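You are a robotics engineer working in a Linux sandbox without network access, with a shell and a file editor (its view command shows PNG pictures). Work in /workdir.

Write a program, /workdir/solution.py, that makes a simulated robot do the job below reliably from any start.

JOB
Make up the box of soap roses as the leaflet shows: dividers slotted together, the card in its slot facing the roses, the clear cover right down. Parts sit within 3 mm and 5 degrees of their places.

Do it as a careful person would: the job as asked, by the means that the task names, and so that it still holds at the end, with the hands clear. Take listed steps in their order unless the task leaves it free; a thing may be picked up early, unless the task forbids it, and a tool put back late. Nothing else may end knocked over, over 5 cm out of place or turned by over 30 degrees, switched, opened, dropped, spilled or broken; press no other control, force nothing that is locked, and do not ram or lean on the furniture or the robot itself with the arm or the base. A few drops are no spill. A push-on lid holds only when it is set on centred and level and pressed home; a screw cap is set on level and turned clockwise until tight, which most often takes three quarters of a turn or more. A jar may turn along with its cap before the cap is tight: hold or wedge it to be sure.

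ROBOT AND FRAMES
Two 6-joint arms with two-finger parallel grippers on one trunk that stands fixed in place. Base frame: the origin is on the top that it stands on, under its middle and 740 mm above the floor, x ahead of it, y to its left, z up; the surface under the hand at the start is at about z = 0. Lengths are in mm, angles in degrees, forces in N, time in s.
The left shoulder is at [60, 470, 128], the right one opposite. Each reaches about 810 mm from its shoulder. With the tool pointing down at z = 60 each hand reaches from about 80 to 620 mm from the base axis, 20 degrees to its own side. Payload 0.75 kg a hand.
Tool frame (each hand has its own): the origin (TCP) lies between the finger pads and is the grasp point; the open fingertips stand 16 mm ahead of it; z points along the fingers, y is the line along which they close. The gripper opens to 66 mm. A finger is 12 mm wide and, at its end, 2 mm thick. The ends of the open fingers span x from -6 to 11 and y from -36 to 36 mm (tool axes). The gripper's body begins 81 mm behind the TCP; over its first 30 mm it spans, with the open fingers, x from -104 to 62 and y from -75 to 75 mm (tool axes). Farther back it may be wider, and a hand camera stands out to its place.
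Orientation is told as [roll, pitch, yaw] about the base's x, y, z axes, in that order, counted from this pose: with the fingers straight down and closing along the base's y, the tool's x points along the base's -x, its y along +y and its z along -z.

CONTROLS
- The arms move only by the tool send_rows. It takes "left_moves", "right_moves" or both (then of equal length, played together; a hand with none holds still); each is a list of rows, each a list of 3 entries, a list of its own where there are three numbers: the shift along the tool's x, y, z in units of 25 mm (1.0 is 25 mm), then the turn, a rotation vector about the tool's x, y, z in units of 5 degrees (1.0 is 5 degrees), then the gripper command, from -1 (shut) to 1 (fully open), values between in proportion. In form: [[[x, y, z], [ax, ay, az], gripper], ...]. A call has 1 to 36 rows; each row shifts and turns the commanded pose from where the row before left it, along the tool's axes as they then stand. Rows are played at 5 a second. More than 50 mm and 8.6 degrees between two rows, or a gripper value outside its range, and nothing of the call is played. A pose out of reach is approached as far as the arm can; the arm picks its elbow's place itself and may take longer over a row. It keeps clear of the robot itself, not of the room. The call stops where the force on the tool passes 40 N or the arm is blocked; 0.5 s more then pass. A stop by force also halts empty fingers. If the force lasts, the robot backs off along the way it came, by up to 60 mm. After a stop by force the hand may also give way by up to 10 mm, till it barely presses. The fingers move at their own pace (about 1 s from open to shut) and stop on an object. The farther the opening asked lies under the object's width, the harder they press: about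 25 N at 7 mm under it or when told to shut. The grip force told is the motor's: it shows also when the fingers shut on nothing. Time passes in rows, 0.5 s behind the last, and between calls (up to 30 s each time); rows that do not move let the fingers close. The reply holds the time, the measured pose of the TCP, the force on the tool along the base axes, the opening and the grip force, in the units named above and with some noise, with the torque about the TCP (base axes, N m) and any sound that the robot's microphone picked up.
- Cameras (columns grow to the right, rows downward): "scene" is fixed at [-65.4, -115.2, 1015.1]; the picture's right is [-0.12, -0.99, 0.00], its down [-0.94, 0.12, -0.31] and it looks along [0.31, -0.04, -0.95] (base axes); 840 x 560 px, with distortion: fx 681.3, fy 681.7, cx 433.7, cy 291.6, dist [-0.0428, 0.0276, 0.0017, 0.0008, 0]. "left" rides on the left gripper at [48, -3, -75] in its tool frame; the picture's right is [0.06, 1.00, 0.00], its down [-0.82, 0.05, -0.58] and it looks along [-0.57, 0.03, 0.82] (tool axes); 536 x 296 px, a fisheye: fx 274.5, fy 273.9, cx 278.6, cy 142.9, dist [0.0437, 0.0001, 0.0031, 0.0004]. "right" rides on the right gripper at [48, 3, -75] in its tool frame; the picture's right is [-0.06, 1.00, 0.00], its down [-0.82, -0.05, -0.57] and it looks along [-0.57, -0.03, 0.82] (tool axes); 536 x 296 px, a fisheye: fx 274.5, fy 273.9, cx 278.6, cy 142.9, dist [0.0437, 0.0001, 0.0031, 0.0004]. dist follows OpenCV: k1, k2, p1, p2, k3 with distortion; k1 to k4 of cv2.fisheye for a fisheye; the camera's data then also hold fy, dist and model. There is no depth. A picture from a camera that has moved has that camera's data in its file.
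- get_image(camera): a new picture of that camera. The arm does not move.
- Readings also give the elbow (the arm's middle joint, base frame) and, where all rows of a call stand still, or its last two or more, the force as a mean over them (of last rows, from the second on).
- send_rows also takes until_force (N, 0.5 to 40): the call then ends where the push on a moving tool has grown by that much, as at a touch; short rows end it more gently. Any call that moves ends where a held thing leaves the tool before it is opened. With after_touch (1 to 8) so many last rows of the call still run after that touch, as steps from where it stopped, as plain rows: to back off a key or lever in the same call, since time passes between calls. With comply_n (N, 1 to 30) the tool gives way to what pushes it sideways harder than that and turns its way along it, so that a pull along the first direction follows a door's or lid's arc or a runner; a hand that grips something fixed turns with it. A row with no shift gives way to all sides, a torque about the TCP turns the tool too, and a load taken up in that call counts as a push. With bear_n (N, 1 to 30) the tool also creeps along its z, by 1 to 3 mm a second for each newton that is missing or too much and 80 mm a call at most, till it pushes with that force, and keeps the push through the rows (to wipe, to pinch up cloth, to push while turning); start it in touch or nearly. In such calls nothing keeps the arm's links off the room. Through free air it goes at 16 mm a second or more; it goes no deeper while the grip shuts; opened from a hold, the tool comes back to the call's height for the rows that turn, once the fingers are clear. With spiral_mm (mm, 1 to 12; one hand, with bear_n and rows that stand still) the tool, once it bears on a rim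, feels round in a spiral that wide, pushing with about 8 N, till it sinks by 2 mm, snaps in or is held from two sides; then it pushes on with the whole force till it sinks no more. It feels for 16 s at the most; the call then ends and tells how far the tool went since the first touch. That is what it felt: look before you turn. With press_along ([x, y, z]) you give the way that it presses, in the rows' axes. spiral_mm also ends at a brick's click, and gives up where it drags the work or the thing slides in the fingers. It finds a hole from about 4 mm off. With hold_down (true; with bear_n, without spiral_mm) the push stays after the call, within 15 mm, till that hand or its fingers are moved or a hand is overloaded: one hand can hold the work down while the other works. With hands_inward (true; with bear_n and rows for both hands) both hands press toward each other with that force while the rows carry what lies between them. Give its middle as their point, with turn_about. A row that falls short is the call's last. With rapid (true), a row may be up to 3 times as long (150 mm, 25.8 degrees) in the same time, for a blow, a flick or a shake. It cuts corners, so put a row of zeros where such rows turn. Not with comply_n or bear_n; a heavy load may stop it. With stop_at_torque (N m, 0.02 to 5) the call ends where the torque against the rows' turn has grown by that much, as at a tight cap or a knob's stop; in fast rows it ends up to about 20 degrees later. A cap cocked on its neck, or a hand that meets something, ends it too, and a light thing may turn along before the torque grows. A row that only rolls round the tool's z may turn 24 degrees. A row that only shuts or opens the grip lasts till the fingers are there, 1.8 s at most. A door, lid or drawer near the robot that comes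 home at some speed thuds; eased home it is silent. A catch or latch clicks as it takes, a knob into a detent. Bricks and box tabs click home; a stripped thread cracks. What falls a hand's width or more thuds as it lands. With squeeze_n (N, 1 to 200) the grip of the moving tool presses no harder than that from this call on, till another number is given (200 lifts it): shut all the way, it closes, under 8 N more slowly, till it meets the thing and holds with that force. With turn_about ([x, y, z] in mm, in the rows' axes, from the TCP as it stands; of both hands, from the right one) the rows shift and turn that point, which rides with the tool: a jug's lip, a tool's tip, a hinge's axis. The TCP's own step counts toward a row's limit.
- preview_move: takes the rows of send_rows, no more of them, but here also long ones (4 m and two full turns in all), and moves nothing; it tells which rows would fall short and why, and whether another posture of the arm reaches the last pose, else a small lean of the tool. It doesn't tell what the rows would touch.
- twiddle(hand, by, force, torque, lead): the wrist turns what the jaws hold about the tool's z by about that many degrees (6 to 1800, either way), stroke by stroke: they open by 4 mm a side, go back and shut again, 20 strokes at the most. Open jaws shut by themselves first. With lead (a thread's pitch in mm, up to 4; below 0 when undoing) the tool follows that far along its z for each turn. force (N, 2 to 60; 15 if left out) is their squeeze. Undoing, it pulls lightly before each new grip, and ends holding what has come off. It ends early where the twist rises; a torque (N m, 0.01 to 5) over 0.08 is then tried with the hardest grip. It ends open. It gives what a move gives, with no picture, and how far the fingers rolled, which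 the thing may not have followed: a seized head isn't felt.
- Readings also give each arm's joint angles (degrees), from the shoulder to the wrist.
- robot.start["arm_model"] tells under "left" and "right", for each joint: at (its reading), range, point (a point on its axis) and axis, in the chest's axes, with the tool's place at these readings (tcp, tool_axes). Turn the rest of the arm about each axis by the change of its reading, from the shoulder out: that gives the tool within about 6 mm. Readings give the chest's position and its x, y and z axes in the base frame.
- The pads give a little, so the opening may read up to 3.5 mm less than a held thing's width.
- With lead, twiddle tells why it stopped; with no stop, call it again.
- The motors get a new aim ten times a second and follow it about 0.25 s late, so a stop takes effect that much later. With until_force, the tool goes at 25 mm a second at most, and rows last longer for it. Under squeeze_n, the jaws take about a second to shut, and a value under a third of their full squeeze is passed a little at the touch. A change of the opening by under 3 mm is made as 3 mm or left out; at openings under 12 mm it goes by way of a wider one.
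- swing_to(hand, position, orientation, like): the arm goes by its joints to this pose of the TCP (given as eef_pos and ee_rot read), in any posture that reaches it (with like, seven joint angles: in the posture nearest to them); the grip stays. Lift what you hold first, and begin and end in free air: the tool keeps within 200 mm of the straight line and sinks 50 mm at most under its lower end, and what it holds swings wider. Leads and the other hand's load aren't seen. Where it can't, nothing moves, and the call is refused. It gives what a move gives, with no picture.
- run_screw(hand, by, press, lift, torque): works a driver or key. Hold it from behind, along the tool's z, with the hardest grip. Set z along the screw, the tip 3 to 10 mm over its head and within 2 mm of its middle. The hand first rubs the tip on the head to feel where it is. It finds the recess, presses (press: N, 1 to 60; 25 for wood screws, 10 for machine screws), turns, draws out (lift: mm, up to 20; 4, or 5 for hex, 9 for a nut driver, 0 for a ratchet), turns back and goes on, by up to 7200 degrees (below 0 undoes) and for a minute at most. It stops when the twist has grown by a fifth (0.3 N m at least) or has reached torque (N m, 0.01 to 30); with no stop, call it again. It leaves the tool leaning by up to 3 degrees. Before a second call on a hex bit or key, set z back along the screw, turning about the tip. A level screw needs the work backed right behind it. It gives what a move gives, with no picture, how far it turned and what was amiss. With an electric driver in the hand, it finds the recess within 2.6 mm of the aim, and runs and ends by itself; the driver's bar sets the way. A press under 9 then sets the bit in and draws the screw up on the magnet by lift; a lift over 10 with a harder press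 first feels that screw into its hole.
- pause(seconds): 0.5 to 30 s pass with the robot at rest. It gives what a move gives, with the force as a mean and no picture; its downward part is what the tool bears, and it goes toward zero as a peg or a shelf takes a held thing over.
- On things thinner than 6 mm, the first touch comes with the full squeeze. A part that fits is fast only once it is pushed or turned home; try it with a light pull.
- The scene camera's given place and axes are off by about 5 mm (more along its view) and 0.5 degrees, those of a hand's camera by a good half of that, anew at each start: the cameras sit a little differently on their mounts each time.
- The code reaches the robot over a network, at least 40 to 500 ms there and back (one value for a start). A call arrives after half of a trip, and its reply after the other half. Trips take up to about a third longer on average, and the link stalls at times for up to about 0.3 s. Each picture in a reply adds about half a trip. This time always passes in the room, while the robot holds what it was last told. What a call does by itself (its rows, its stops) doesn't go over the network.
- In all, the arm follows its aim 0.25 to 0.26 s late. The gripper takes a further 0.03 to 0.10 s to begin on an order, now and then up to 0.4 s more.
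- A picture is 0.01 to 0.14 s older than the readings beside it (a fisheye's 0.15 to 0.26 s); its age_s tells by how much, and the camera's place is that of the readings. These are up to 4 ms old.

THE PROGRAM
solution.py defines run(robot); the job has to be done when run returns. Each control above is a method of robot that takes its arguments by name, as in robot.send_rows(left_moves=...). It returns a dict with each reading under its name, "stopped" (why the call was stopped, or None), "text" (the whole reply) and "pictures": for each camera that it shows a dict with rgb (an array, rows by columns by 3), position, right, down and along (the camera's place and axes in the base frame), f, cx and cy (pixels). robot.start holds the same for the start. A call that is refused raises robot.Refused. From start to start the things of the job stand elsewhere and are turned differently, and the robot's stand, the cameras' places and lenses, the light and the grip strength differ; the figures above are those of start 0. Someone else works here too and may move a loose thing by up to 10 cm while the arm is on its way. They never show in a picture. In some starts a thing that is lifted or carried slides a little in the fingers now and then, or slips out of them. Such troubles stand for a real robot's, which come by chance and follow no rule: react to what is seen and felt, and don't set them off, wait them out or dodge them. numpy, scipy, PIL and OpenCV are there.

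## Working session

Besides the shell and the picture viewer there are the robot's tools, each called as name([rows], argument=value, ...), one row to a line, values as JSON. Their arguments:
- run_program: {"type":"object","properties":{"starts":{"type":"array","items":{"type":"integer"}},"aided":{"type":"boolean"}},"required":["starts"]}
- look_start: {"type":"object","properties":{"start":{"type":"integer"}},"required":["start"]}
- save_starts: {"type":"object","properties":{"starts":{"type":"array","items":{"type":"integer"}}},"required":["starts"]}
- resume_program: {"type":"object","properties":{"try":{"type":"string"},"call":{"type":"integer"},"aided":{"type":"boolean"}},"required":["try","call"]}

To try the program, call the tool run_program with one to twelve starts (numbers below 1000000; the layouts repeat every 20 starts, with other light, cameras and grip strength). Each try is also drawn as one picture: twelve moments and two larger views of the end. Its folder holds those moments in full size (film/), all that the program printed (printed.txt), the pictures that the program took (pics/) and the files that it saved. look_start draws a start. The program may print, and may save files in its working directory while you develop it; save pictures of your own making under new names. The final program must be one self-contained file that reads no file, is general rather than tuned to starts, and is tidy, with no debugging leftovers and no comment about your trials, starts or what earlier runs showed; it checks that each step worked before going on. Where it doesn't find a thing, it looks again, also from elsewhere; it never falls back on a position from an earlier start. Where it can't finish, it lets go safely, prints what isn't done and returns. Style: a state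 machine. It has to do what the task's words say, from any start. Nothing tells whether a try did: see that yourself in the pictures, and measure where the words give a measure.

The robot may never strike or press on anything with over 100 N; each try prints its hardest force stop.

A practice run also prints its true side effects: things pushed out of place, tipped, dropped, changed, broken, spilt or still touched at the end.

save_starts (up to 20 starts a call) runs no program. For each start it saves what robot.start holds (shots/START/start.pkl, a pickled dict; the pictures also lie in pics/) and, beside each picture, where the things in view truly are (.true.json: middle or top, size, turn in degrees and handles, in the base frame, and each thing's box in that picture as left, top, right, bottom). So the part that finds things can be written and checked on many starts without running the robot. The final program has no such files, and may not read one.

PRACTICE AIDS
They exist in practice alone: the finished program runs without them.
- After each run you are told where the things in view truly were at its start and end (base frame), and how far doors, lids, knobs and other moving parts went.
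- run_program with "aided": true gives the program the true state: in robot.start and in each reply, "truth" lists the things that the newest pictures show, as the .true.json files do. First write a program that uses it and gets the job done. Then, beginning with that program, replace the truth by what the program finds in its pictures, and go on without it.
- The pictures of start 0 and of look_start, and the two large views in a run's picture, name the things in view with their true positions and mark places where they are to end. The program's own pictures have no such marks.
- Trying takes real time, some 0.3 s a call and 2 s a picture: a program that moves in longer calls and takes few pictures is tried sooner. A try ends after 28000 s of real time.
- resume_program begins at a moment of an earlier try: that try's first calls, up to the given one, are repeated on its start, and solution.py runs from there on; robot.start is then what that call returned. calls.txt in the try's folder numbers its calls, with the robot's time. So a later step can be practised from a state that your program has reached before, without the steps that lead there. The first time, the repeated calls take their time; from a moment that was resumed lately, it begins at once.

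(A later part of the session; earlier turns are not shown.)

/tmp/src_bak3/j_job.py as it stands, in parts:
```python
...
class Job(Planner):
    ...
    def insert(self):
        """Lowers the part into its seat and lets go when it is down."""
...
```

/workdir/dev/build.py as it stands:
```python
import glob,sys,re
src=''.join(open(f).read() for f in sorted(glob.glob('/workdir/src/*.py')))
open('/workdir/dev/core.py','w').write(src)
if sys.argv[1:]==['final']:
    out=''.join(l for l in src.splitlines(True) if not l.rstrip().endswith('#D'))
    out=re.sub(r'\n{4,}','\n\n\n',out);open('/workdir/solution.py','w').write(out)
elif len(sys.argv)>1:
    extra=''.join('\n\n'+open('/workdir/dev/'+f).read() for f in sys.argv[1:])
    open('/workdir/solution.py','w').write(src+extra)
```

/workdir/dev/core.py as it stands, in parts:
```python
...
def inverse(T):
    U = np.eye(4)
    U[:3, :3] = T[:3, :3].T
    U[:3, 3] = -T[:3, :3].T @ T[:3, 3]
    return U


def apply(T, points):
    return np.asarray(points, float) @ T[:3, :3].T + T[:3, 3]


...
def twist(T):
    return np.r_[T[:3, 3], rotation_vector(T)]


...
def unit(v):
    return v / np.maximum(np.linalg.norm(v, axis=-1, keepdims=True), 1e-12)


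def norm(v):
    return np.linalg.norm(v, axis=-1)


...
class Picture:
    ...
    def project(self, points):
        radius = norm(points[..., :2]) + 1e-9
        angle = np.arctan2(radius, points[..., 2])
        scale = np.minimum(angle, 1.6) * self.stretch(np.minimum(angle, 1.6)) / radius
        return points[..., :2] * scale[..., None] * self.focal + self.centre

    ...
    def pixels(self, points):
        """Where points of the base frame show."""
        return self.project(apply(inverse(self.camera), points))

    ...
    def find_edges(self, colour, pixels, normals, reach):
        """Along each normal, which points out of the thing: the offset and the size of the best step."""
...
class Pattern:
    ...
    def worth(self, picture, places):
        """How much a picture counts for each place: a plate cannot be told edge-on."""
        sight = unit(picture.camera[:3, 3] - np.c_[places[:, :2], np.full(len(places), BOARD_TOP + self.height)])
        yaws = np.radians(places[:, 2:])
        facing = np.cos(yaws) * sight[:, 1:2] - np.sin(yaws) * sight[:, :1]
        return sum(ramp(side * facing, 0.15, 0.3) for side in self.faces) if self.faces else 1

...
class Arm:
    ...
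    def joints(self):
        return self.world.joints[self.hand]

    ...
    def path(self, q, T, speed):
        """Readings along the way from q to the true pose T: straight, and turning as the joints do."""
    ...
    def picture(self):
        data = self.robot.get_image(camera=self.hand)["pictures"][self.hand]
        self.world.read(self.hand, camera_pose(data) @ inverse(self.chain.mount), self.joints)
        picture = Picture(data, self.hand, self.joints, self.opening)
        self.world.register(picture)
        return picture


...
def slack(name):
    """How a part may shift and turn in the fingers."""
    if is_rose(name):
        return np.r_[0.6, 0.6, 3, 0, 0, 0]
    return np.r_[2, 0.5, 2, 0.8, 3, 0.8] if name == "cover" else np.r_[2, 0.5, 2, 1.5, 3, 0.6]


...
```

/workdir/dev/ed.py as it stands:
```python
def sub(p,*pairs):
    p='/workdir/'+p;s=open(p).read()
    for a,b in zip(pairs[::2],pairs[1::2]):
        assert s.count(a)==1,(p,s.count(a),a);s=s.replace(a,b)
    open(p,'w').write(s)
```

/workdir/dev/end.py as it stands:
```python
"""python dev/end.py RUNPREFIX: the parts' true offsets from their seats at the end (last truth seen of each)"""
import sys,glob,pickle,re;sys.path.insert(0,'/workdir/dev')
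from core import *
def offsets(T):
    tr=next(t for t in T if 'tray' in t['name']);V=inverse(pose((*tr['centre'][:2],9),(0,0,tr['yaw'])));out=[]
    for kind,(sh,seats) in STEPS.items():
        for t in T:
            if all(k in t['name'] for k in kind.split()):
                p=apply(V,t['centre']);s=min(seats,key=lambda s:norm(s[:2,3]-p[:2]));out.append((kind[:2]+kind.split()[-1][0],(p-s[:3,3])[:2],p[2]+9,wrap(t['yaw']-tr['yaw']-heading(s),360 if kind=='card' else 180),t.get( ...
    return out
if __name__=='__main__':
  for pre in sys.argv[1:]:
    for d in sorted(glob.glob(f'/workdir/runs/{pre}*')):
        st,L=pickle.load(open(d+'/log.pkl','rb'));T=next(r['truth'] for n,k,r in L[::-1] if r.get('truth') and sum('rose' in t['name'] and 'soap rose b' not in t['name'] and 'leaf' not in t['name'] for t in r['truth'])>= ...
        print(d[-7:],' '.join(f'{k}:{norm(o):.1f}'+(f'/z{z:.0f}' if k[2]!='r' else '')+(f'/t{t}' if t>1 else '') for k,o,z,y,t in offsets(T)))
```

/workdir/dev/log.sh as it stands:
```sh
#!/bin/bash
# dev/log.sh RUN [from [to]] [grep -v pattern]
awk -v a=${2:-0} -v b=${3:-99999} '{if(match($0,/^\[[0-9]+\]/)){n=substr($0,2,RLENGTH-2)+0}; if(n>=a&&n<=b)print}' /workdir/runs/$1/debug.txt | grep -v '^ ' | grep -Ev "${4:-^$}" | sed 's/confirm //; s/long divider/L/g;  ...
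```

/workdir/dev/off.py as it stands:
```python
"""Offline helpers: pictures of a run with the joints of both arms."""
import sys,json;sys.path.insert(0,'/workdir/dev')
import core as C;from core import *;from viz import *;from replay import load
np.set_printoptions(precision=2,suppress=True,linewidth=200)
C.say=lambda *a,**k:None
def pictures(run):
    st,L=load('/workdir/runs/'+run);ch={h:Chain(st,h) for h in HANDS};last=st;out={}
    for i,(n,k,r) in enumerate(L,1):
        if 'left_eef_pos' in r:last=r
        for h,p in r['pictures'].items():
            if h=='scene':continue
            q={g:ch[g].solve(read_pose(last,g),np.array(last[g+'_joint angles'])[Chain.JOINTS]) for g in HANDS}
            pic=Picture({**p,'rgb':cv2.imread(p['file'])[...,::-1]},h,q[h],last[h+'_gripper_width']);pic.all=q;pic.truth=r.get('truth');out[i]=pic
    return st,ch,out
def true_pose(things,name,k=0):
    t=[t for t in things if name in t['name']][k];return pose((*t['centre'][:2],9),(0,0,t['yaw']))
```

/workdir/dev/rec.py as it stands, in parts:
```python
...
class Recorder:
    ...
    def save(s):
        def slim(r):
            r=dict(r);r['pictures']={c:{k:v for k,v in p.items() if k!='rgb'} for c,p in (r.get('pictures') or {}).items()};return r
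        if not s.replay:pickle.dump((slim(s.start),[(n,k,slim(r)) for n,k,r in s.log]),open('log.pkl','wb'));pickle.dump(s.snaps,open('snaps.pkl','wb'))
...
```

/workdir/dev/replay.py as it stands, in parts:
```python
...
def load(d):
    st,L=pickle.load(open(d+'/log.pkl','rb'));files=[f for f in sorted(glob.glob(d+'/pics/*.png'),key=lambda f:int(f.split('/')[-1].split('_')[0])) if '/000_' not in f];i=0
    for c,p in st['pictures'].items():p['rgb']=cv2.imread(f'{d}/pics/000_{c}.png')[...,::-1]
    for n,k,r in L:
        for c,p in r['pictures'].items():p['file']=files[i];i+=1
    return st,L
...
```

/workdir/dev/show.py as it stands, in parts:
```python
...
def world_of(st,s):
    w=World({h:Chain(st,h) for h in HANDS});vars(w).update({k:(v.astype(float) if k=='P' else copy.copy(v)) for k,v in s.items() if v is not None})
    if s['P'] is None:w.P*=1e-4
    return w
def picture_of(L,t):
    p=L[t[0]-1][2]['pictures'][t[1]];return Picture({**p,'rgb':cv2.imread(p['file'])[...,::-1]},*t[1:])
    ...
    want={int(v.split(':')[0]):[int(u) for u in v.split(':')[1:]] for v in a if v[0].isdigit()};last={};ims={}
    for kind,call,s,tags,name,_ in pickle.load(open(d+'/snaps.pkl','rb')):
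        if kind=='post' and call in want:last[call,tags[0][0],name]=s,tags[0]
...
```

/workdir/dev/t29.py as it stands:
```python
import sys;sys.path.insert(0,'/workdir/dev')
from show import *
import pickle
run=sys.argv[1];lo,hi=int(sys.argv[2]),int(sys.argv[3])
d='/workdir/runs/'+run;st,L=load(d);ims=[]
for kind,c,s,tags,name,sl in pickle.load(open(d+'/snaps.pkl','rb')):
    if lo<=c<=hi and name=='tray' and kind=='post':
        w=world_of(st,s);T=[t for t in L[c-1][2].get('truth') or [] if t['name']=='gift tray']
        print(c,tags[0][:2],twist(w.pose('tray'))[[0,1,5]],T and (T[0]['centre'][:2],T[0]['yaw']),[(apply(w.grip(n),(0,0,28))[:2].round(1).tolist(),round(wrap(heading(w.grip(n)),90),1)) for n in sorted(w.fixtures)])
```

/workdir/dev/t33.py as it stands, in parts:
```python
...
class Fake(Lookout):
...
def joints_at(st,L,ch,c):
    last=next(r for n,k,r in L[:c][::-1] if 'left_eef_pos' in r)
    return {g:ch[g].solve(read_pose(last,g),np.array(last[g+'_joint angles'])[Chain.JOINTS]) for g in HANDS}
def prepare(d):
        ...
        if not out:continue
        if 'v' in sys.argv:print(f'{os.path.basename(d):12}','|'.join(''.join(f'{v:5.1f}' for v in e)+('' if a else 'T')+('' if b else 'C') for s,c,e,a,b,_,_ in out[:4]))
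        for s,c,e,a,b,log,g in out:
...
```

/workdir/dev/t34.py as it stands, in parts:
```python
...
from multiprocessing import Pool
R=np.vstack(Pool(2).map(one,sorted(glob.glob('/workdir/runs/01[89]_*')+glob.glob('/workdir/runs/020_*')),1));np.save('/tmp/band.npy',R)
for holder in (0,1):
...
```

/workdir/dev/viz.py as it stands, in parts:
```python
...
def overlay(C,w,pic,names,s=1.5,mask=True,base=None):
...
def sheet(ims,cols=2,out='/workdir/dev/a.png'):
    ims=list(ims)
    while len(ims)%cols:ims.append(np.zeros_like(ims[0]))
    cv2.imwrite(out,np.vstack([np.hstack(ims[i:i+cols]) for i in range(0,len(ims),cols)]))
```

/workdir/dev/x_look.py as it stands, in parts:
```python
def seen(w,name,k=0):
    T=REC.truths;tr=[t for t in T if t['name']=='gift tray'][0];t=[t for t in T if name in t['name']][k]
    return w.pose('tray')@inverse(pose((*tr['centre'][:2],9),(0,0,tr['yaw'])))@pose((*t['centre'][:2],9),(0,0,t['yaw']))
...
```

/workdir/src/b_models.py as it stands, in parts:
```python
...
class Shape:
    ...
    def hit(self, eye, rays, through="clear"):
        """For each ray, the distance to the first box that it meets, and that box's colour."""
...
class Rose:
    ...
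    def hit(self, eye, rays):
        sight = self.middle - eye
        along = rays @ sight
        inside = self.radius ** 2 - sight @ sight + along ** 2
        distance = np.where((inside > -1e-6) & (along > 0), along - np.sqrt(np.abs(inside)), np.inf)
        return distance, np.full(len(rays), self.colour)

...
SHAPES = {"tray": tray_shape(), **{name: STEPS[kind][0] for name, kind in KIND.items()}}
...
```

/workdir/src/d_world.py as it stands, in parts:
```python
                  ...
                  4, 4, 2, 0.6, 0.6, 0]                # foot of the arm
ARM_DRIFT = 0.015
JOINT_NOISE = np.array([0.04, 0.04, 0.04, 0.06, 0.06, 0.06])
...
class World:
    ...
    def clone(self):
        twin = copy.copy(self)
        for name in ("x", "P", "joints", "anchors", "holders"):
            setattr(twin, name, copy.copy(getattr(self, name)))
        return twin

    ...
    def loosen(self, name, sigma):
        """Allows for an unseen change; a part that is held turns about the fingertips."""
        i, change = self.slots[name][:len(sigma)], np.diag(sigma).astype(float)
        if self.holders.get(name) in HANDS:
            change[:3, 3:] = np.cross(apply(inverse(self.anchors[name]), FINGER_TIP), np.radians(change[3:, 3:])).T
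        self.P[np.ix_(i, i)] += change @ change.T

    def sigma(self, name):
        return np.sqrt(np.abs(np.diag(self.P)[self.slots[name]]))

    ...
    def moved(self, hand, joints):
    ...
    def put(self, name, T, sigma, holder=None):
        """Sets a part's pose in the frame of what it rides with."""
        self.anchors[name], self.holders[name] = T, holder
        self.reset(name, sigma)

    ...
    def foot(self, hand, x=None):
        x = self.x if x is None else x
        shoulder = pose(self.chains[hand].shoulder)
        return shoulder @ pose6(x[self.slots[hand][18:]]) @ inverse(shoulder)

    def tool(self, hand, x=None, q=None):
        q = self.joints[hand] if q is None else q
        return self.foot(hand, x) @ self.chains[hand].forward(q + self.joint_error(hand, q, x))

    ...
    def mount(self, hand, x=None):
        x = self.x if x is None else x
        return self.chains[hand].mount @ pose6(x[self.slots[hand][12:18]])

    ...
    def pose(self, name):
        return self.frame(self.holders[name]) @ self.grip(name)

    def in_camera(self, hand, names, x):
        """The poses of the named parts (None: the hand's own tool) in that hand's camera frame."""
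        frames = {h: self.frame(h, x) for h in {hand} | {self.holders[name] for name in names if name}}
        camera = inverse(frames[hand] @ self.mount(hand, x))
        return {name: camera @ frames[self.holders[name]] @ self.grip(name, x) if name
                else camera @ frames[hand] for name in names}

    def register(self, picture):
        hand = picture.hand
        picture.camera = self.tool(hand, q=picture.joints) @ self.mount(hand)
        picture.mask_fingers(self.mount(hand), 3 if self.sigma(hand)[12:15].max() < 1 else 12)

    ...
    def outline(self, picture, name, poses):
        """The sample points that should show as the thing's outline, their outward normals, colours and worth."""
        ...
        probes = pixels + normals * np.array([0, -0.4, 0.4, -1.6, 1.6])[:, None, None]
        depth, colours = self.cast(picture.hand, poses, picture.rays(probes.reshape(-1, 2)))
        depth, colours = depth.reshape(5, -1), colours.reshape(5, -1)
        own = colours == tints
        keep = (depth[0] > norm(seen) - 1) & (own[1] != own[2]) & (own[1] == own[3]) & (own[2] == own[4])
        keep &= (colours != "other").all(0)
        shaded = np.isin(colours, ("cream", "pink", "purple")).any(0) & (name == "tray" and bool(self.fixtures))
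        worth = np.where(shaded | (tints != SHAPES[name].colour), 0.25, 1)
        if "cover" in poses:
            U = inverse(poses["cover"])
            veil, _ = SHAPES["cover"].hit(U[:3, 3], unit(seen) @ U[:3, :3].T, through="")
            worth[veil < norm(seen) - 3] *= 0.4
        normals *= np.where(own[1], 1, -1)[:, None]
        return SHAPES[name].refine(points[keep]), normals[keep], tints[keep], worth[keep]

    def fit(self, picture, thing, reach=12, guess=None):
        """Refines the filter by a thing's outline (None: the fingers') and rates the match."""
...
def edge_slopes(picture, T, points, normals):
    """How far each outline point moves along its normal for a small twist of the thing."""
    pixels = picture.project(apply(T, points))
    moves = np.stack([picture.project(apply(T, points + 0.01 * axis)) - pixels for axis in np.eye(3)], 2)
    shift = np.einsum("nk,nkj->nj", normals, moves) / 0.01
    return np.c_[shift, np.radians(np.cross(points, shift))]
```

View /workdir/dev/a.png

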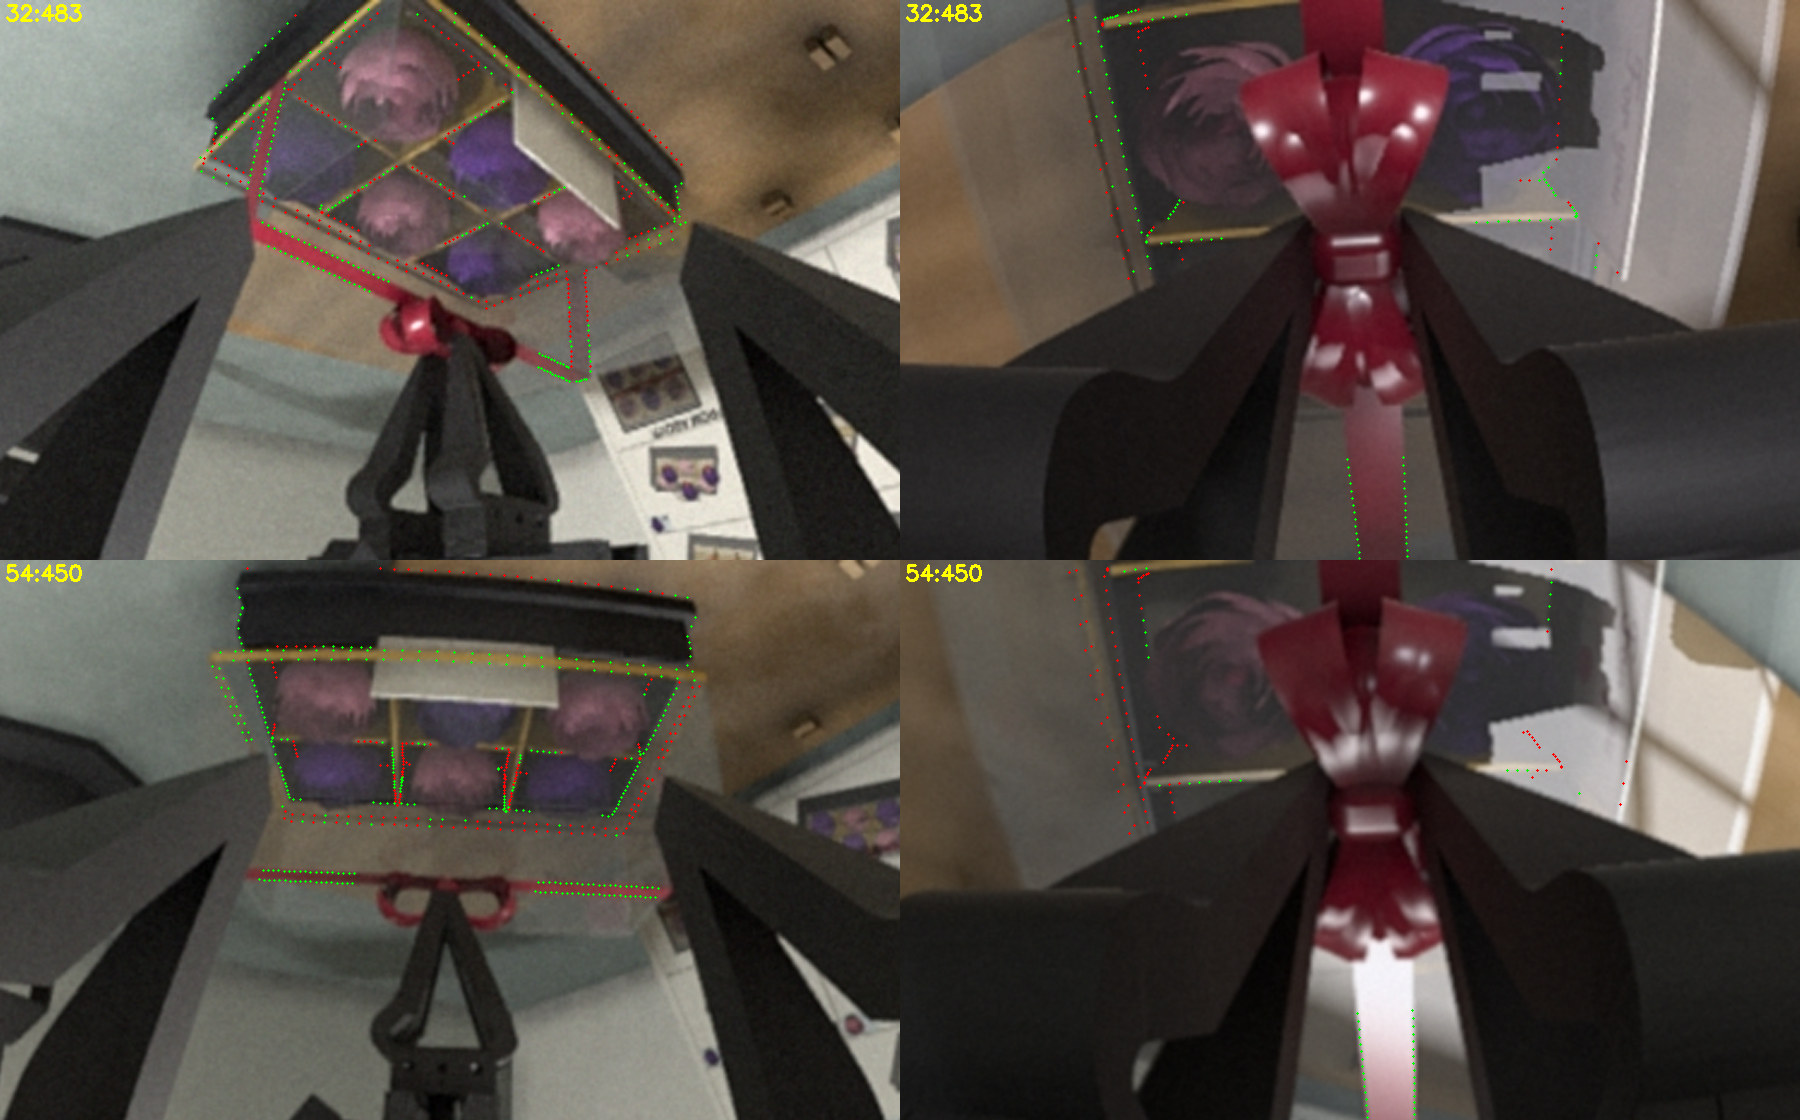

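```bash
cd /workdir && export OMP_NUM_THREADS=1 OPENBLAS_NUM_THREADS=1; cat > dev/t36.py <<'EOF'
import sys;sys.path.insert(0,'/workdir/dev')
from t33 import *
def one(d):
    r=prepare(d)
    if r is None:return ''
    st,L,w,s0,steps=r;hand=w.holders['cover'];f=Fake(w)
    w.put('cover',w.anchors['cover'],C.slack('cover')*.4,hand)
    state,c,tags,true,yaw,tilt=steps[0]
    if len(tags)<2:return ''
    for h,q in joints_at(st,L,w.chains,c).items():w.moved(h,q)
    p=picture_of(L,tags[0]);w.register(p);c0=inverse(w.pose('tray'))@p.camera;out=f'{os.path.basename(d):12}'
    for lo in (0,.25,.6,1.5):
        v=w.clone();v.loosen('tray',C.NUDGE*.3);v.loosen(p.hand,np.full(6,lo));fit=v.fit(p,'tray',18)
        out+=f' | {fit.matched[0]/fit.expected[0]:.2f} '+''.join(f'{u:5.1f}' for u in twist(inverse(c0)@inverse(v.pose("tray"))@p.camera)[:3])
    return out
from multiprocessing import Pool
for o in Pool(2).map(one,sorted(glob.glob('/workdir/runs/01[89]_*')+glob.glob('/workdir/runs/020_*')),1):print(o)
EOF
python dev/t36.py
```

```text
018_start1   | 0.88   1.3 -1.6 -0.6 | 0.88   1.3 -1.6 -0.6 | 0.88   1.5 -1.7 -0.6 | 0.87   1.7 -2.2 -0.6
018_start11  | 0.87  -4.7 -3.4 -0.6 | 0.87  -4.8 -3.4 -0.6 | 0.86  -4.9 -3.5 -0.6 | 0.86  -5.0 -3.8 -0.7
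018_start12  | 0.83   0.7 -4.3  1.1 | 0.83   0.7 -4.3  1.0 | 0.81   0.9 -4.6  1.0 | 0.80   1.2 -5.5  0.9
018_start13  | 0.91   0.1 -1.4 -1.7 | 0.91   0.1 -1.4 -1.7 | 0.91   0.1 -1.4 -1.7 | 0.91   0.1 -1.4 -1.7
018_start14  | 0.89   0.1 -2.5  0.7 | 0.89   0.1 -2.5  0.7 | 0.89   0.2 -2.6  0.7 | 0.89   0.2 -2.9  0.6
018_start15  | 0.75   3.3 -3.1 -1.2 | 0.75   3.4 -3.2 -1.2 | 0.75   3.5 -3.4 -1.2 | 0.76   3.9 -4.5 -1.3
018_start17  | 0.85  -2.6 -3.1  0.1 | 0.85  -2.6 -3.1  0.1 | 0.85  -2.6 -3.2  0.1 | 0.85  -2.7 -3.3  0.1
018_start2   | 0.85  -1.4 -4.6  1.2 | 0.85  -1.4 -4.7  1.2 | 0.85  -1.4 -5.1  1.1 | 0.84  -1.2 -6.0  1.0
018_start4   | 0.81  -1.4 -2.2  0.3 | 0.81  -1.4 -2.2  0.3 | 0.81  -1.5 -2.5  0.3 | 0.81  -1.6 -3.0  0.1
018_start6   | 0.80  -0.5 -1.6 -1.4 | 0.80  -0.6 -1.6 -1.4 | 0.80  -0.6 -1.9 -1.5 | 0.81  -0.6 -2.4 -1.7


019_start18  | 0.69   2.8 -3.5  1.4 | 0.68   3.0 -3.4  1.4 | 0.68   3.0 -3.6  1.3 | 0.65   4.9 -1.1  2.4
019_start19  | 0.92  -0.8 -1.6 -2.0 | 0.92  -0.8 -1.6 -2.0 | 0.92  -0.8 -1.7 -2.1 | 0.92  -1.0 -2.0 -2.2
019_start34  | 0.88  -1.4 -1.2 -0.6 | 0.88  -1.4 -1.2 -0.6 | 0.87  -1.5 -1.3 -0.6 | 0.88  -1.4 -1.4 -0.6
020_start20  | 0.88  -0.4 -1.4 -2.3 | 0.88  -0.4 -1.4 -2.3 | 0.88  -0.4 -1.5 -2.3 | 0.88  -0.4 -1.6 -2.3
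020_start23  | 0.87  -1.7  0.7 -1.7 | 0.87  -1.6  0.9 -1.7 | 0.87  -1.4  1.5 -1.5 | 0.87  -1.1  3.0 -1.0
020_start25  | 0.81  -1.1 -2.7  0.8 | 0.82  -1.1 -2.7  0.8 | 0.82  -1.1 -2.7  0.8 | 0.81  -1.1 -2.8  0.8
020_start27  | 0.78  -5.0 -4.7 -0.8 | 0.78  -5.0 -4.9 -0.8 | 0.79  -5.0 -5.2 -0.9 | 0.78  -5.7 -5.8 -1.0
020_start28  | 0.73  -4.3 -0.0 -0.5 | 0.73  -4.3 -0.1 -0.5 | 0.74  -4.4 -0.3 -0.5 | 0.75  -4.6 -0.9 -0.7
020_start30  | 0.78   1.0 -1.9  0.5 | 0.79   1.0 -2.0  0.5 | 0.79   1.0 -2.3  0.4 | 0.78   1.1 -3.3  0.3
020_start32  | 0.85  -2.2 -2.3  0.7 | 0.85  -2.2 -2.3  0.7 | 0.85  -2.2 -2.5  0.6 | 0.86  -2.3 -2.9  0.6
020_start33  | 0.90  -1.8 -1.5 -0.7 | 0.90  -1.8 -1.5 -0.7 | 0.90  -1.8 -1.4 -0.7 | 0.90  -1.8 -1.4 -0.7
020_start36  | 0.80  -0.3 -0.8  3.9 | 0.80  -0.3 -0.9  3.9 | 0.80  -0.2 -1.3  4.0 | 0.79   0.0 -2.0  4.0
020_start37  | 0.82  -0.2 -3.0 -1.2 | 0.82  -0.2 -3.0 -1.2 | 0.82  -0.2 -3.1 -1.3 | 0.82   0.1 -3.6 -1.4
020_start41  | 0.89  -1.0 -1.2 -1.2 | 0.89  -1.0 -1.2 -1.2 | 0.89  -1.0 -1.2 -1.3 | 0.88  -1.0 -1.4 -1.3
020_start54  | 0.60   1.7  0.1  6.0 | 0.61   1.6  0.0  6.0 | 0.61   1.5  0.1  6.1 | 0.61   1.7  0.5  6.3
```

```bash
cd /workdir && export OMP_NUM_THREADS=1 OPENBLAS_NUM_THREADS=1; cat > dev/t37.py <<'EOF'
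import sys;sys.path.insert(0,'/workdir/dev')
from show import *
import pickle,glob,os
def one(d):
    st,L=load(d);R=[];seen=set()
    for kind,c,s,tags,name,sl in pickle.load(open(d+'/snaps.pkl','rb'))[::-1]:
        t=tags[0]
        if kind!='post' or name!='tray' or t[0]<30:continue
        key=(t[1],tuple(np.round(t[2]/3)),)
        if key in seen:continue
        seen.add(key)
        w=world_of(st,s);w.joints[t[1]]=t[2];cam=inverse(w.pose('tray'))@w.tool(t[1])@w.mount(t[1]);e=cam[:3,3]
        slant=np.degrees(np.arctan2(norm(e[:2]),e[2]))
        p=picture_of(L,t);w.register(p);poses=w.in_camera(p.hand,[None]+list(w.anchors),w.x);P,N,K,W=w.outline(p,'tray',poses)
        if len(P)<10:continue
        o,g=p.find_edges('black',p.project(apply(poses['tray'],P)),N,np.full(len(P),3.5));J=edge_slopes(p,poses['tray'],P,N)
        R.extend(np.c_[P,W,o,g,J[:,:3],np.full(len(P),slant)])
    return np.array(R)
from multiprocessing import Pool
R=np.vstack(Pool(2).map(one,sorted(glob.glob('/workdir/runs/020_*')),1));np.save('/tmp/tray.npy',R)
for lo,hi in ((0,25),(25,45),(45,90)):
  for nm,x,y,z in (('foot',102,74,0),('ledge',102,74,10),('shoulder',97,69.1,32),('rim',95.7,67.8,36),('inrim',94,None,36),('floor',94,None,10.5)):
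    s=''
    for side in 'xy':
      for veil in (0,1):
        on=np.isclose(abs(R[:,0]),x) if side=='x' else (np.isclose(abs(R[:,1]),y) if y else np.isclose(R[:,1],60)|np.isclose(R[:,1],-66))
        m=on&np.isclose(R[:,2],z)&(R[:,9]>lo)&(R[:,9]<=hi)&(np.isin(R[:,3].round(2),(.4,.1))==veil);f=m&(R[:,5]>.04)
        s+=f' | {side}{"v" if veil else " "} {m.sum():5d} {f.sum()/max(1,m.sum()):.2f} '+(''.join(f'{v:5.1f}' for v in np.percentile(R[f,4],[16,50,84])) if f.sum()>30 else ' '*15)
    print(lo,f'{nm:9}',s)
EOF
python dev/t37.py
```

```text
0 foot       | x      0 0.00                 | xv     0 0.00                 | y      0 0.00                 | yv     0 0.00                
0 ledge      | x    104 0.91  -0.4 -0.0  0.4 | xv     0 0.00                 | y    945 0.99  -0.2  0.0  0.2 | yv     0 0.00                
0 shoulder   | x     80 0.84  -0.4  0.1  0.4 | xv     0 0.00                 | y   1369 0.99  -0.4 -0.0  0.3 | yv   580 0.75  -0.3 -0.1  0.2
0 rim        | x   5491 0.99  -1.0 -0.3  0.1 | xv   320 0.93  -0.6 -0.2  0.0 | y   7362 0.98  -0.3 -0.0  0.2 | yv  1707 0.89  -0.2  0.1  0.3
0 inrim      | x     35 0.74                 | xv     8 0.75                 | y    764 0.84  -2.4 -0.3  0.3 | yv    23 0.87                
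0 floor      | x   3347 0.75  -0.4 -0.1  0.2 | xv    12 0.08                 | y   6637 0.77  -0.4 -0.1  0.3 | yv  1453 0.29  -0.6 -0.1  0.3
25 foot       | x    665 0.98  -0.8 -0.3  0.0 | xv     0 0.00                 | y    769 1.00  -0.3 -0.0  0.2 | yv     0 0.00                
25 ledge      | x    525 0.99  -0.2  0.0  0.3 | xv     0 0.00                 | y   1001 0.99  -0.2  0.1  0.3 | yv     0 0.00                
25 shoulder   | x     73 1.00  -0.2  0.1  0.4 | xv     0 0.00                 | y    125 0.93  -0.5 -0.1  0.2 | yv     0 0.00                
25 rim        | x   4102 0.96  -0.5 -0.2  0.1 | xv     0 0.00                 | y   3408 0.97  -0.3 -0.1  0.2 | yv     0 0.00                
25 inrim      | x    877 0.60  -2.7 -0.2  0.7 | xv     0 0.00                 | y   1556 0.72  -3.1 -0.1  0.6 | yv     0 0.00                
25 floor      | x   3190 0.92  -0.4 -0.2  0.1 | xv     0 0.00                 | y   2578 0.94  -0.4 -0.1  0.2 | yv     0 0.00                
45 foot       | x    943 0.93  -0.4 -0.1  0.1 | xv    52 0.83  -0.9 -0.6 -0.4 | y   2109 0.97  -0.4 -0.1  0.1 | yv     0 0.00                
45 ledge      | x    296 0.97  -0.4 -0.0  0.3 | xv    80 0.80  -2.1 -0.1  0.5 | y    431 1.00  -0.3  0.0  0.3 | yv     5 0.60                
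45 shoulder   | x     37 0.95  -0.1  0.6  1.6 | xv   180 0.90  -0.1  0.3  1.6 | y    138 0.96  -0.2  0.1  1.9 | yv    20 0.95                
45 rim        | x   1698 0.94  -0.4 -0.1  0.1 | xv   713 0.95  -0.5 -0.1  0.4 | y   2125 0.96  -0.4 -0.1  0.2 | yv   292 0.99  -0.6 -0.2  0.1
45 inrim      | x   1136 0.97  -0.7 -0.1  0.2 | xv   227 0.39  -1.5 -0.0  1.9 | y   1944 0.93  -0.5 -0.1  0.6 | yv   610 0.33  -1.3  0.0  2.1
45 floor      | x   1193 0.94  -0.4 -0.1  0.4 | xv   253 0.23  -0.8  0.9  2.9 | y   1459 0.97  -0.3 -0.0  0.4 | yv    93 0.35  -0.6  0.5  2.0
```

```bash
cd /workdir && export OMP_NUM_THREADS=1 OPENBLAS_NUM_THREADS=1; cat > dev/t38.py <<'EOF'
import sys;sys.path.insert(0,'/workdir/dev')
from t33 import *
d='/workdir/runs/020_start54'
st,L,w,s0,steps=prepare(d);hand=w.holders['cover'];w.put('cover',w.anchors['cover'],C.slack('cover')*.4,hand)
state,c,tags,true,yaw,tilt=steps[0]
for h,q in joints_at(st,L,w.chains,c).items():w.moved(h,q)
p=picture_of(L,tags[0]);w.register(p);c0=inverse(w.pose('tray'))@p.camera;print(twist(c0),w.sigma('left'),w.x[w.slots['left']])
ims=[overlay(C,w,p,['tray'],4,mask=False)[:500,650:1600]]
rng=np.random.default_rng(0);res=[]
for i in range(30):
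    v=w.clone();v.loosen('left',np.full(6,1.));v.x[v.slots['left'][:6]]+=rng.normal(0,.4,6)
    for reach in (18,8):
        u=v.clone();fit=u.fit(p,'tray',reach);v.x=u.x
    res.append((fit.matched[0]/fit.expected[0],twist(inverse(c0)@inverse(u.pose("tray"))@p.camera),u))
res.sort(key=lambda r:-r[0])
for r in res[::4]:print(round(r[0],2),r[1])
u=res[0][2];u.register(p);ims.append(overlay(C,u,p,['tray'],4,mask=False)[:500,650:1600]);sheet(ims,2)
EOF
python dev/t38.py
```

```text
[ -7.82 264.72 236.82 112.69   4.92   1.45] [0.87 1.05 1.03 0.85 0.88 0.92 0.   0.28 0.38 0.38 0.39 0.   0.07 0.05 0.1  0.13 0.18 0.22 3.93 3.01 1.64 0.4  0.3  0.  ] [-0.47 -0.67 -0.08  1.79  0.05  0.5   0.   -0.02  0.11  0.1  -0.15  0.   -0.04  3.84 -6.86  0.15  0.28  0.07 -0.45  2.18  0.16 -0.17  0.45 -0.  ]
0.72 [ 0.17 -0.89 -0.32  0.14  0.02  0.17]
0.61 [ 1.25  0.14  6.16 -0.25 -0.12 -0.3 ]
0.6 [ 1.84  0.71  6.42 -0.15 -0.21 -0.36]
0.6 [ 1.9   0.85  6.46 -0.13 -0.22 -0.37]
0.6 [ 1.85  0.55  6.37 -0.18 -0.21 -0.36]
0.59 [ 1.81  0.69  6.44 -0.15 -0.2  -0.35]
0.59 [ 1.99  0.44  6.36 -0.2  -0.23 -0.37]
0.59 [ 1.88  0.6   6.41 -0.17 -0.22 -0.36]
```

View /workdir/dev/a.png

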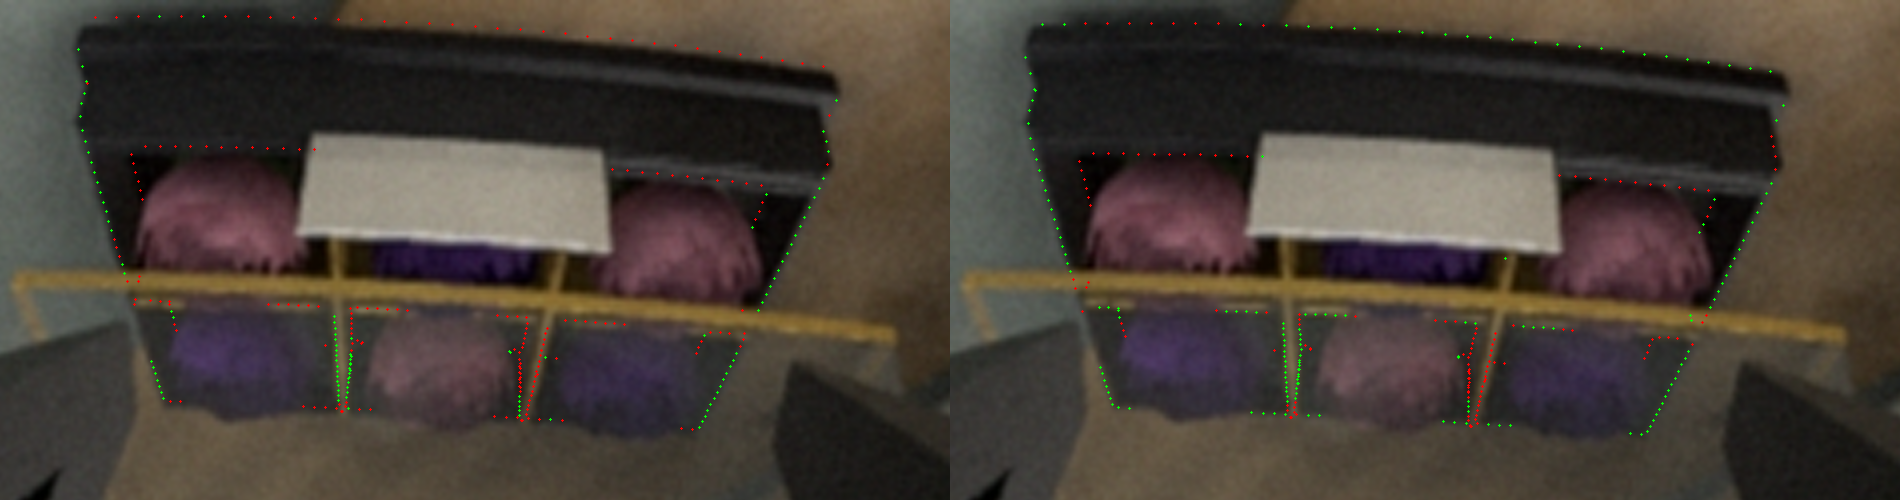

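```bash
cd /workdir && export OMP_NUM_THREADS=1 OPENBLAS_NUM_THREADS=1; cat > /tmp/e5.py <<'EOF'
import sys;sys.path.insert(0,'/workdir/dev')
from ed import sub
sub('src/d_world.py',
'''        if "cover" in poses:
            U = inverse(poses["cover"])
            veil, _ = SHAPES["cover"].hit(U[:3, 3], unit(seen) @ U[:3, :3].T, through="")
            worth[veil < norm(seen) - 3] *= 0.4
''','''        if "cover" in poses:    # it dims what lies behind it, and its rim may be taken for a divider
            cover, U = SHAPES["cover"], inverse(poses["cover"])
            worth[cover.hit(U[:3, 3], unit(seen) @ U[:3, :3].T, through="")[0] < norm(seen) - 3] *= VEIL
            if name in self.fixtures:
                rim = picture.project(apply(poses["cover"], cover.points[cover.tints == "gold"]))
                keep &= norm(pixels[:, None] - rim).min(1) > 9
''','''ARM_DRIFT =''','''VEIL = 0.5
ARM_DRIFT =''')
EOF
python /tmp/e5.py; python dev/build.py; python dev/t33.py '01[89]_*' '020_*';python dev/t33.py '01[89]_*' '020_*' VEIL=0.7
```

```text
    018_start7 509 [(None, 13/20 2/4 11/16), (None, 12/22 2/5 10/18, 'x4'), (True, 39/39 5/5 34/34)]
    020_start32 483 [(True, 106/152 30/36 76/116), (None, 91/196 37/55 54/142), (True, 176/202 49/57 126/145, 'x4')]
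carry 33 rms [0.8  0.67 0.71 0.47 0.36] max [1.68 1.55 1.69 1.17 0.78]
line_up 33 rms [0.7  0.58 0.53 0.4  0.39] max [1.47 1.5  1.49 1.17 0.83]
slide_in 50 rms [0.69 0.8  0.53 0.43 0.86] max [2.04 1.67 1.19 1.14 2.87]
0 ratio [0.48 0.6  0.78 0.58 0.74 0.91 0.5  0.68 0.87] exp [ 20.38  36.12 127.  ]
1 ratio [0.79 0.84 0.91 0.44 0.61 1.01 0.87 0.9  0.99] exp [ 39.    44.75 161.88]
    018_start14 613 [(True, 125/145 56/65 69/81), (None, 94/110 3/18 91/92), (True, 83/97 3/16 79/80, 'x4')]
    020_start32 483 [(True, 130/183 36/42 94/141), (None, 94/210 38/59 56/151), (True, 180/215 51/62 129/154, 'x4')]
carry 33 rms [0.8  0.67 0.71 0.47 0.36] max [1.68 1.55 1.69 1.17 0.78]
line_up 33 rms [0.7  0.58 0.53 0.4  0.39] max [1.47 1.5  1.49 1.17 0.83]
slide_in 50 rms [0.7  0.8  0.53 0.43 0.86] max [2.04 1.67 1.19 1.14 2.87]
0 ratio [0.51 0.59 0.76 0.55 0.68 0.88 0.45 0.66 0.83] exp [ 28.53  50.57 153.89]
1 ratio [0.75 0.81 0.9  0.41 0.54 0.98 0.83 0.88 0.97] exp [ 39.    47.05 173.41]
```

```bash
cd /workdir && export OMP_NUM_THREADS=1 OPENBLAS_NUM_THREADS=1; cat > /tmp/e6.py <<'EOF'
import sys;sys.path.insert(0,'/workdir/dev')
from ed import sub
sub('src/d_world.py','*= VEIL','*= 0.6','VEIL = 0.5\n','')
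EOF
python /tmp/e6.py; python dev/build.py; python dev/t33.py '01[89]_*' '020_*'; grep -H '!!' runs/01[89]_*/debug.txt runs/020_*/debug.txt | sed 's/runs.//; s/.debug.txt//' | grep -v start54
```

```text
    020_start32 483 [(True, 118/168 33/39 85/129), (None, 92/203 37/57 55/146), (True, 178/209 50/59 128/149, 'x4')]
carry 33 rms [0.8  0.67 0.71 0.47 0.36] max [1.68 1.55 1.69 1.17 0.78]
line_up 33 rms [0.7  0.58 0.53 0.4  0.39] max [1.47 1.5  1.49 1.17 0.83]
slide_in 50 rms [0.69 0.79 0.53 0.43 0.86] max [2.04 1.67 1.19 1.14 2.87]
0 ratio [0.51 0.59 0.77 0.56 0.73 0.9  0.47 0.67 0.85] exp [ 24.45  43.35 139.4 ]
1 ratio [0.77 0.82 0.9  0.43 0.56 0.99 0.85 0.9  0.98] exp [ 39.    45.9  167.12]
018_start1:[194] !! the pink rose 1 is not where it should be
018_start1:[468] !! the cover is not where it should be
018_start11:[247] !! the pink rose 3 is not where it should be
018_start12:[136] !! the short divider 1 has caught on an edge
018_start13:[288] !! the purple rose 3 is not where it should be
018_start14:[37] !! not found: card
018_start14:[68] !! not found: card
018_start14:[97] !! not found: card
018_start14:[124] !! not found: card
018_start14:[158] !! the long divider is not where it should be
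018_start14:[162] !! the long divider is not where it should be
018_start14:[178] !! the long divider has caught on an edge
018_start14:[588] !! the cover is not where it should be
018_start14:[591] !! the cover is not where it should be
018_start14:[619] !! the cover is not where it should be
018_start14:[629] !! the cover is not where it should be
018_start14:[637] !! the cover is not where it should be
018_start14:[647] !! the tray is not where it should be
018_start14:[675] !! the tray is not where it should be
018_start17:[39] !! not found: card
018_start6:[324] !! the purple rose 3 is not where it should be
018_start7:[37] !! not found: card
018_start7:[64] !! not found: card
019_start19:[151] !! the short divider 2 is not where it should be
019_start34:[355] !! the pink rose 1 is not where it should be
020_start20:[365] !! the purple rose 3 is not where it should be
020_start23:[275] !! the pink rose 2 is not where it should be
020_start28:[96] !! the short divider 1 has caught on an edge
020_start30:[327] !! the purple rose 3 is not where it should be
020_start32:[52] !! the long divider has caught on an edge
020_start33:[111] !! the short divider 2 is not where it should be
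020_start36:[128] !! the short divider 1 has caught on an edge
020_start36:[400] !! the tray is not where it should be
020_start36:[428] !! the cover is not where it should be
020_start36:[445] !! the cover is not where it should be
020_start36:[460] !! the cover is not where it should be
020_start41:[480] !! the cover is not where it should be
```

```bash
cd /workdir && dev/log.sh 020_start36 396 470 "down|^\[[0-9]+\] == (search|recover)" | cut -c1-130; dev/log.sh 020_start41 474 482 | cut -c1-130
```

```text
[396] == check
[398] tray True 97/108 20/21 76/87
[398] V1 True 44/44 23/23 21/21
[398] sight V1 [-0.3 27.8 31. ] 0.0 r0.0 p-0.0 true [-0. 28. 30.] 52 t0
[398] misfit V1 1.19
[398] == review
[400] tray None 224/328 19/75 204/253
[400] tray None 222/327 19/75 203/252 x4
[400] !! the tray is not where it should be
[402] tray search 0.97 [285.57 -78.05 0. ]
[404] tray 494/612 94/149 401/463 | [] [285.88 -82.51 -178.14]
[404] == choose
[404] plan 0.0 cover [0. 0.] right [0. 0. 71.8 0. 0. 0. ] True
[404] == pick
[406] cover True 150/155 48/49 102/106
[409] cover None 0/0 0/0 0/0
[409] cover None 0/0 0/0 0/0 x4
[409] before grip cover [-15.7 344.3 45.7] -39.1 r-3.3 p-1.5 true [-16. 343.8 42. ] -39 t4
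[413] at grip [-0.64 -0.11 -0.62 0.02 0.03 0.21]
[414] shut 13.5 [-0.89 -0.14 -1.12 -0.07 0.23 0.21]
[416] cover None 0/0 0/0 0/0
[416] lifted cover [-15.4 346. 70.4] -38.8 r-3.1 p-1.8 true [-16. 344.8 67. ] -39 t4
[416] == carry
[420] tray True 219/287 68/87 151/200
[420] cover True 156/161 32/35 124/126
[420] sight cover [2.3 2.6 133. ] -0.1 r1.3 p0.7 true [2.1 2.9 133. ] 0 t1
[420] == line_up
[423] tray True 200/263 68/92 133/171
[423] cover True 141/157 25/35 116/122
[423] sight cover [-0.2 -0. 89.1] 0.3 r0.6 p0.5 true [0. 1. 89.] 0 t1
[424] == slide_in
[428] tray True 119/181 39/66 80/115
[428] cover None 79/116 6/30 73/86
[428] cover None 78/115 6/31 72/84 x4
[428] !! the cover is not where it should be
[429] == carry
[434] tray True 240/322 87/107 152/214
[434] cover True 162/170 31/38 131/132
[434] sight cover [0.1 -0. 132.7] -0.1 r1.4 p-0.1 true [0. 0. 133.] 0 t2
[434] == line_up
[437] tray True 232/301 89/114 142/187
[437] cover True 150/154 15/19 135/135
[437] sight cover [-1.2 0.9 88.9] -0.1 r-0.4 p-0.2 true [-1. 1. 89.] 0 t3
[441] == slide_in
[445] tray True 160/228 80/98 80/130
[445] cover None 82/112 0/26 82/86
[445] cover None 87/116 6/31 81/85 x4
[445] !! the cover is not where it should be
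[446] == carry
[451] tray True 233/312 101/131 132/181
[451] cover True 147/150 17/19 130/131
[451] sight cover [-0.3 -0.4 133.6] 0.4 r0.5 p-2.5 true [0. 0. 134.] 0 t3
[451] == line_up
[455] tray True 248/324 104/143 144/180
[455] cover True 142/147 5/10 137/137
[455] sight cover [-0.7 0.5 86.6] -0.0 r-0.3 p-0.2 true [-1. 1. 87.] 0 t2
[456] == slide_in
[460] tray True 180/252 97/129 83/123
[460] cover None 84/99 2/16 82/83
[460] cover None 84/99 2/16 82/83 x4
[460] !! the cover is not where it should be
[461] == carry
[466] tray True 218/301 75/98 142/203
[466] cover True 167/179 27/35 140/144
[466] sight cover [0.7 -0.7 136.6] 0.0 r0.0 p0.1 true [0. 0. 137.] 0 t3
[466] == line_up
[469] tray True 189/278 67/103 122/176
[469] cover True 152/153 26/27 126/126
[469] sight cover [-1.1 0.6 89.6] 0.0 r-0.9 p-0.3 true [-1. 0. 90.] 0 t3
[470] == slide_in
[475] tray True 228/281 87/119 140/162
[475] cover True 138/162 15/35 123/127
[475] sight cover [-0. -0.2 87.7] 0.1 r-0.0 p-0.1 true [-0.6 -0.8 87. ] 1 t1
[476] down 29 [0.2 0.2 1.2]
[476] == slide_in
[477] down 24.0 [0.2 0.2 2. ]
[478] down 19.0 [-0.1 0.5 2.5]
[479] down 14.0 [1.2 0.8 3.3]
[480] tray None 98/198 56/104 42/94
[480] tray True 107/192 56/104 51/88 x4
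[480] cover None 90/129 0/34 90/95
[480] cover None 90/132 0/36 90/96 x4
[480] !! the cover is not where it should be
[480] == recover
[481] == search
[481] == carry
```

```bash
cd /workdir && dev/log.sh 020_start37 155 200 | cut -c1-130; python dev/end.py 020_start37
```

```text
[159] tray True 358/376 77/86 281/290
[159] card True 83/130 33/39 50/91
[159] sight card [0.5 64. 87.3] -1.2 r1.1 p-1.5 true [0.8 63.9 85. ] 0 t0
[159] == line_up
[165] tray True 350/366 76/81 275/285
[165] card None 68/130 24/39 44/91
[165] card True 90/120 29/38 61/82 x4
[165] sight card [-0.7 64. 74.8] 0.6 r-1.2 p0.7 true [1.7 63.6 73. ] 1 t2
[166] down 28.5 [1.2 -1.3 0.9]
[169] == slide_in
[170] down 23.5 [0. 1. -0.2]
[171] down 18.6 [0.5 0.7 1.9]
[172] down 13.7 [0.4 0.6 1.8]
[173] tray False 27/224 11/70 16/154
[173] tray True 212/217 64/68 148/149 x4
[173] card True 51/57 26/30 25/27
[173] sight card [-0.9 61.2 54.2] -0.3 r-0.6 p0.6 true [1.7 63.6 52. ] 1 t1
[174] down 8.8 [-0.9 0.4 2.4]
[175] down 3.9 [-0.2 1.1 1.3]
[176] down 0 [-0.1 1.2 2. ]
[178] tray True 321/336 78/82 243/254
[178] card True 51/77 19/26 32/51
[178] sight card [1.1 64.9 40.9] -0.4 r0.2 p0.6 true [2.2 64.8 40. ] 0 t0
[181] == check
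[184] tray True 367/382 100/110 267/273
[184] card True 82/117 12/25 70/92
[184] sight card [0.4 64.5 39.6] -0.1 r-2.3 p0.0 true [2.5 65.8 39. ] 0 t0
[188] tray True 187/199 40/42 147/157
[188] card True 58/59 24/24 34/35
[188] misfit card 1.72
[188] == choose
[188] plan 1.11 P3 [63. 29.] right [0. 0. 22. 0. 0. 0.] True
[188] == pick
[190] P3 True 54/60 25/30 29/30
[192] P3 True 60/60 29/29 31/31
[192] before grip P3 [-191.1 -15. 20.3] 72.6 r-0.0 p-0.0 true [-189.6 -13. 21. ] -20 t0
[194] down 9 [-0.2 0.8 0.2]
[195] down 0 [-0.1 -0.2 0.5]
[195] at grip [-0.05 -0.22 0.48 -0.06 0.06 -0.12]
[196] shut 44.8 [-0.7 -0.69 -2.93 0.04 0.16 -0.11]
[198] P3 True 45/45 27/27 18/18
[198] lifted P3 [-188.7 -16.8 39.4] 72.4 r-0.5 p0.3 true [-187. -14.9 39. ] -21 t1
[198] == carry
[200] tray True 72/73 30/31 42/42
[200] P3 True 44/44 27/27 17/17
[200] sight P3 [63.6 27.7 82.8] 44.8 r0.6 p0.3 true [64.5 27.5 83. ] -48 t1
[200] == line_up
start37 lod:1.3/z33 shd:1.4/z33 shd:0.5/z33 cac:3.1/z48 pir:0.9 pir:2.3 pir:1.2 pur:0.4 pur:2.0 pur:1.6 coc:1.0/z62
```

```bash
cd /workdir && export OMP_NUM_THREADS=1 OPENBLAS_NUM_THREADS=1; python dev/t29.py 020_start37 155 190 | cut -c1-90; python dev/t29.py 020_start36 395 404 | cut -c1-90; python dev/show.py 020_start37 s1.7 159 165 173 >/dev/null; python -c "
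import cv2;print(cv2.imread('/workdir/dev/a.png').shape)"
```

```text
159 (158, 'left') [ 332.52 -191.81  -71.74] ([329.0, -190.0], -72.0) [([0.3, -2.8], np.flo
159 (159, 'right') [ 332.03 -192.1   -71.8 ] ([329.0, -190.0], -72.0) [([0.3, -2.8], np.fl
165 (164, 'left') [ 332.15 -192.    -71.77] ([329.0, -190.0], -72.0) [([0.3, -2.8], np.flo
165 (165, 'right') [ 332.07 -192.01  -71.81] ([329.0, -190.0], -72.0) [([0.3, -2.9], np.fl
173 (173, 'left') [ 333.31 -192.29  -71.35] ([329.0, -190.0], -72.0) [([0.3, -2.9], np.flo
173 (173, 'left') [ 334.5  -192.24  -71.66] ([329.0, -190.0], -72.0) [([0.3, -2.9], np.flo
178 (177, 'left') [ 336.8  -192.09  -71.22] ([331.0, -190.0], -71.0) [([0.3, -2.9], np.flo
178 (178, 'right') [ 335.03 -192.48  -71.39] ([331.0, -190.0], -71.0) [([0.3, -2.9], np.fl
184 (183, 'left') [ 335.1  -192.37  -71.34] ([331.0, -190.0], -71.0) [([0.3, -2.9], np.flo
184 (184, 'right') [ 335.11 -192.46  -71.43] ([331.0, -190.0], -71.0) [([0.3, -2.9], np.fl
188 (188, 'right') [ 335.12 -192.55  -71.56] ([331.0, -190.0], -71.0) [([0.3, -2.9], np.fl
398 (398, 'right') [ 282.58  -78.03 -178.26] ([279.0, -79.0], -178.0) [([0.3, -3.4], np.fl
400 (400, 'right') [ 282.95  -78.96 -178.15] ([279.0, -79.0], -178.0) [([0.3, -3.4], np.fl
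400 (400, 'right') [ 283.85  -79.17 -178.14] ([279.0, -79.0], -178.0) [([0.3, -3.4], np.fl
404 (404, 'right') [ 285.88  -82.51 -178.14] ([279.0, -79.0], -178.0) [([0.3, -3.4], np.fl
(1509, 1822, 3)
```

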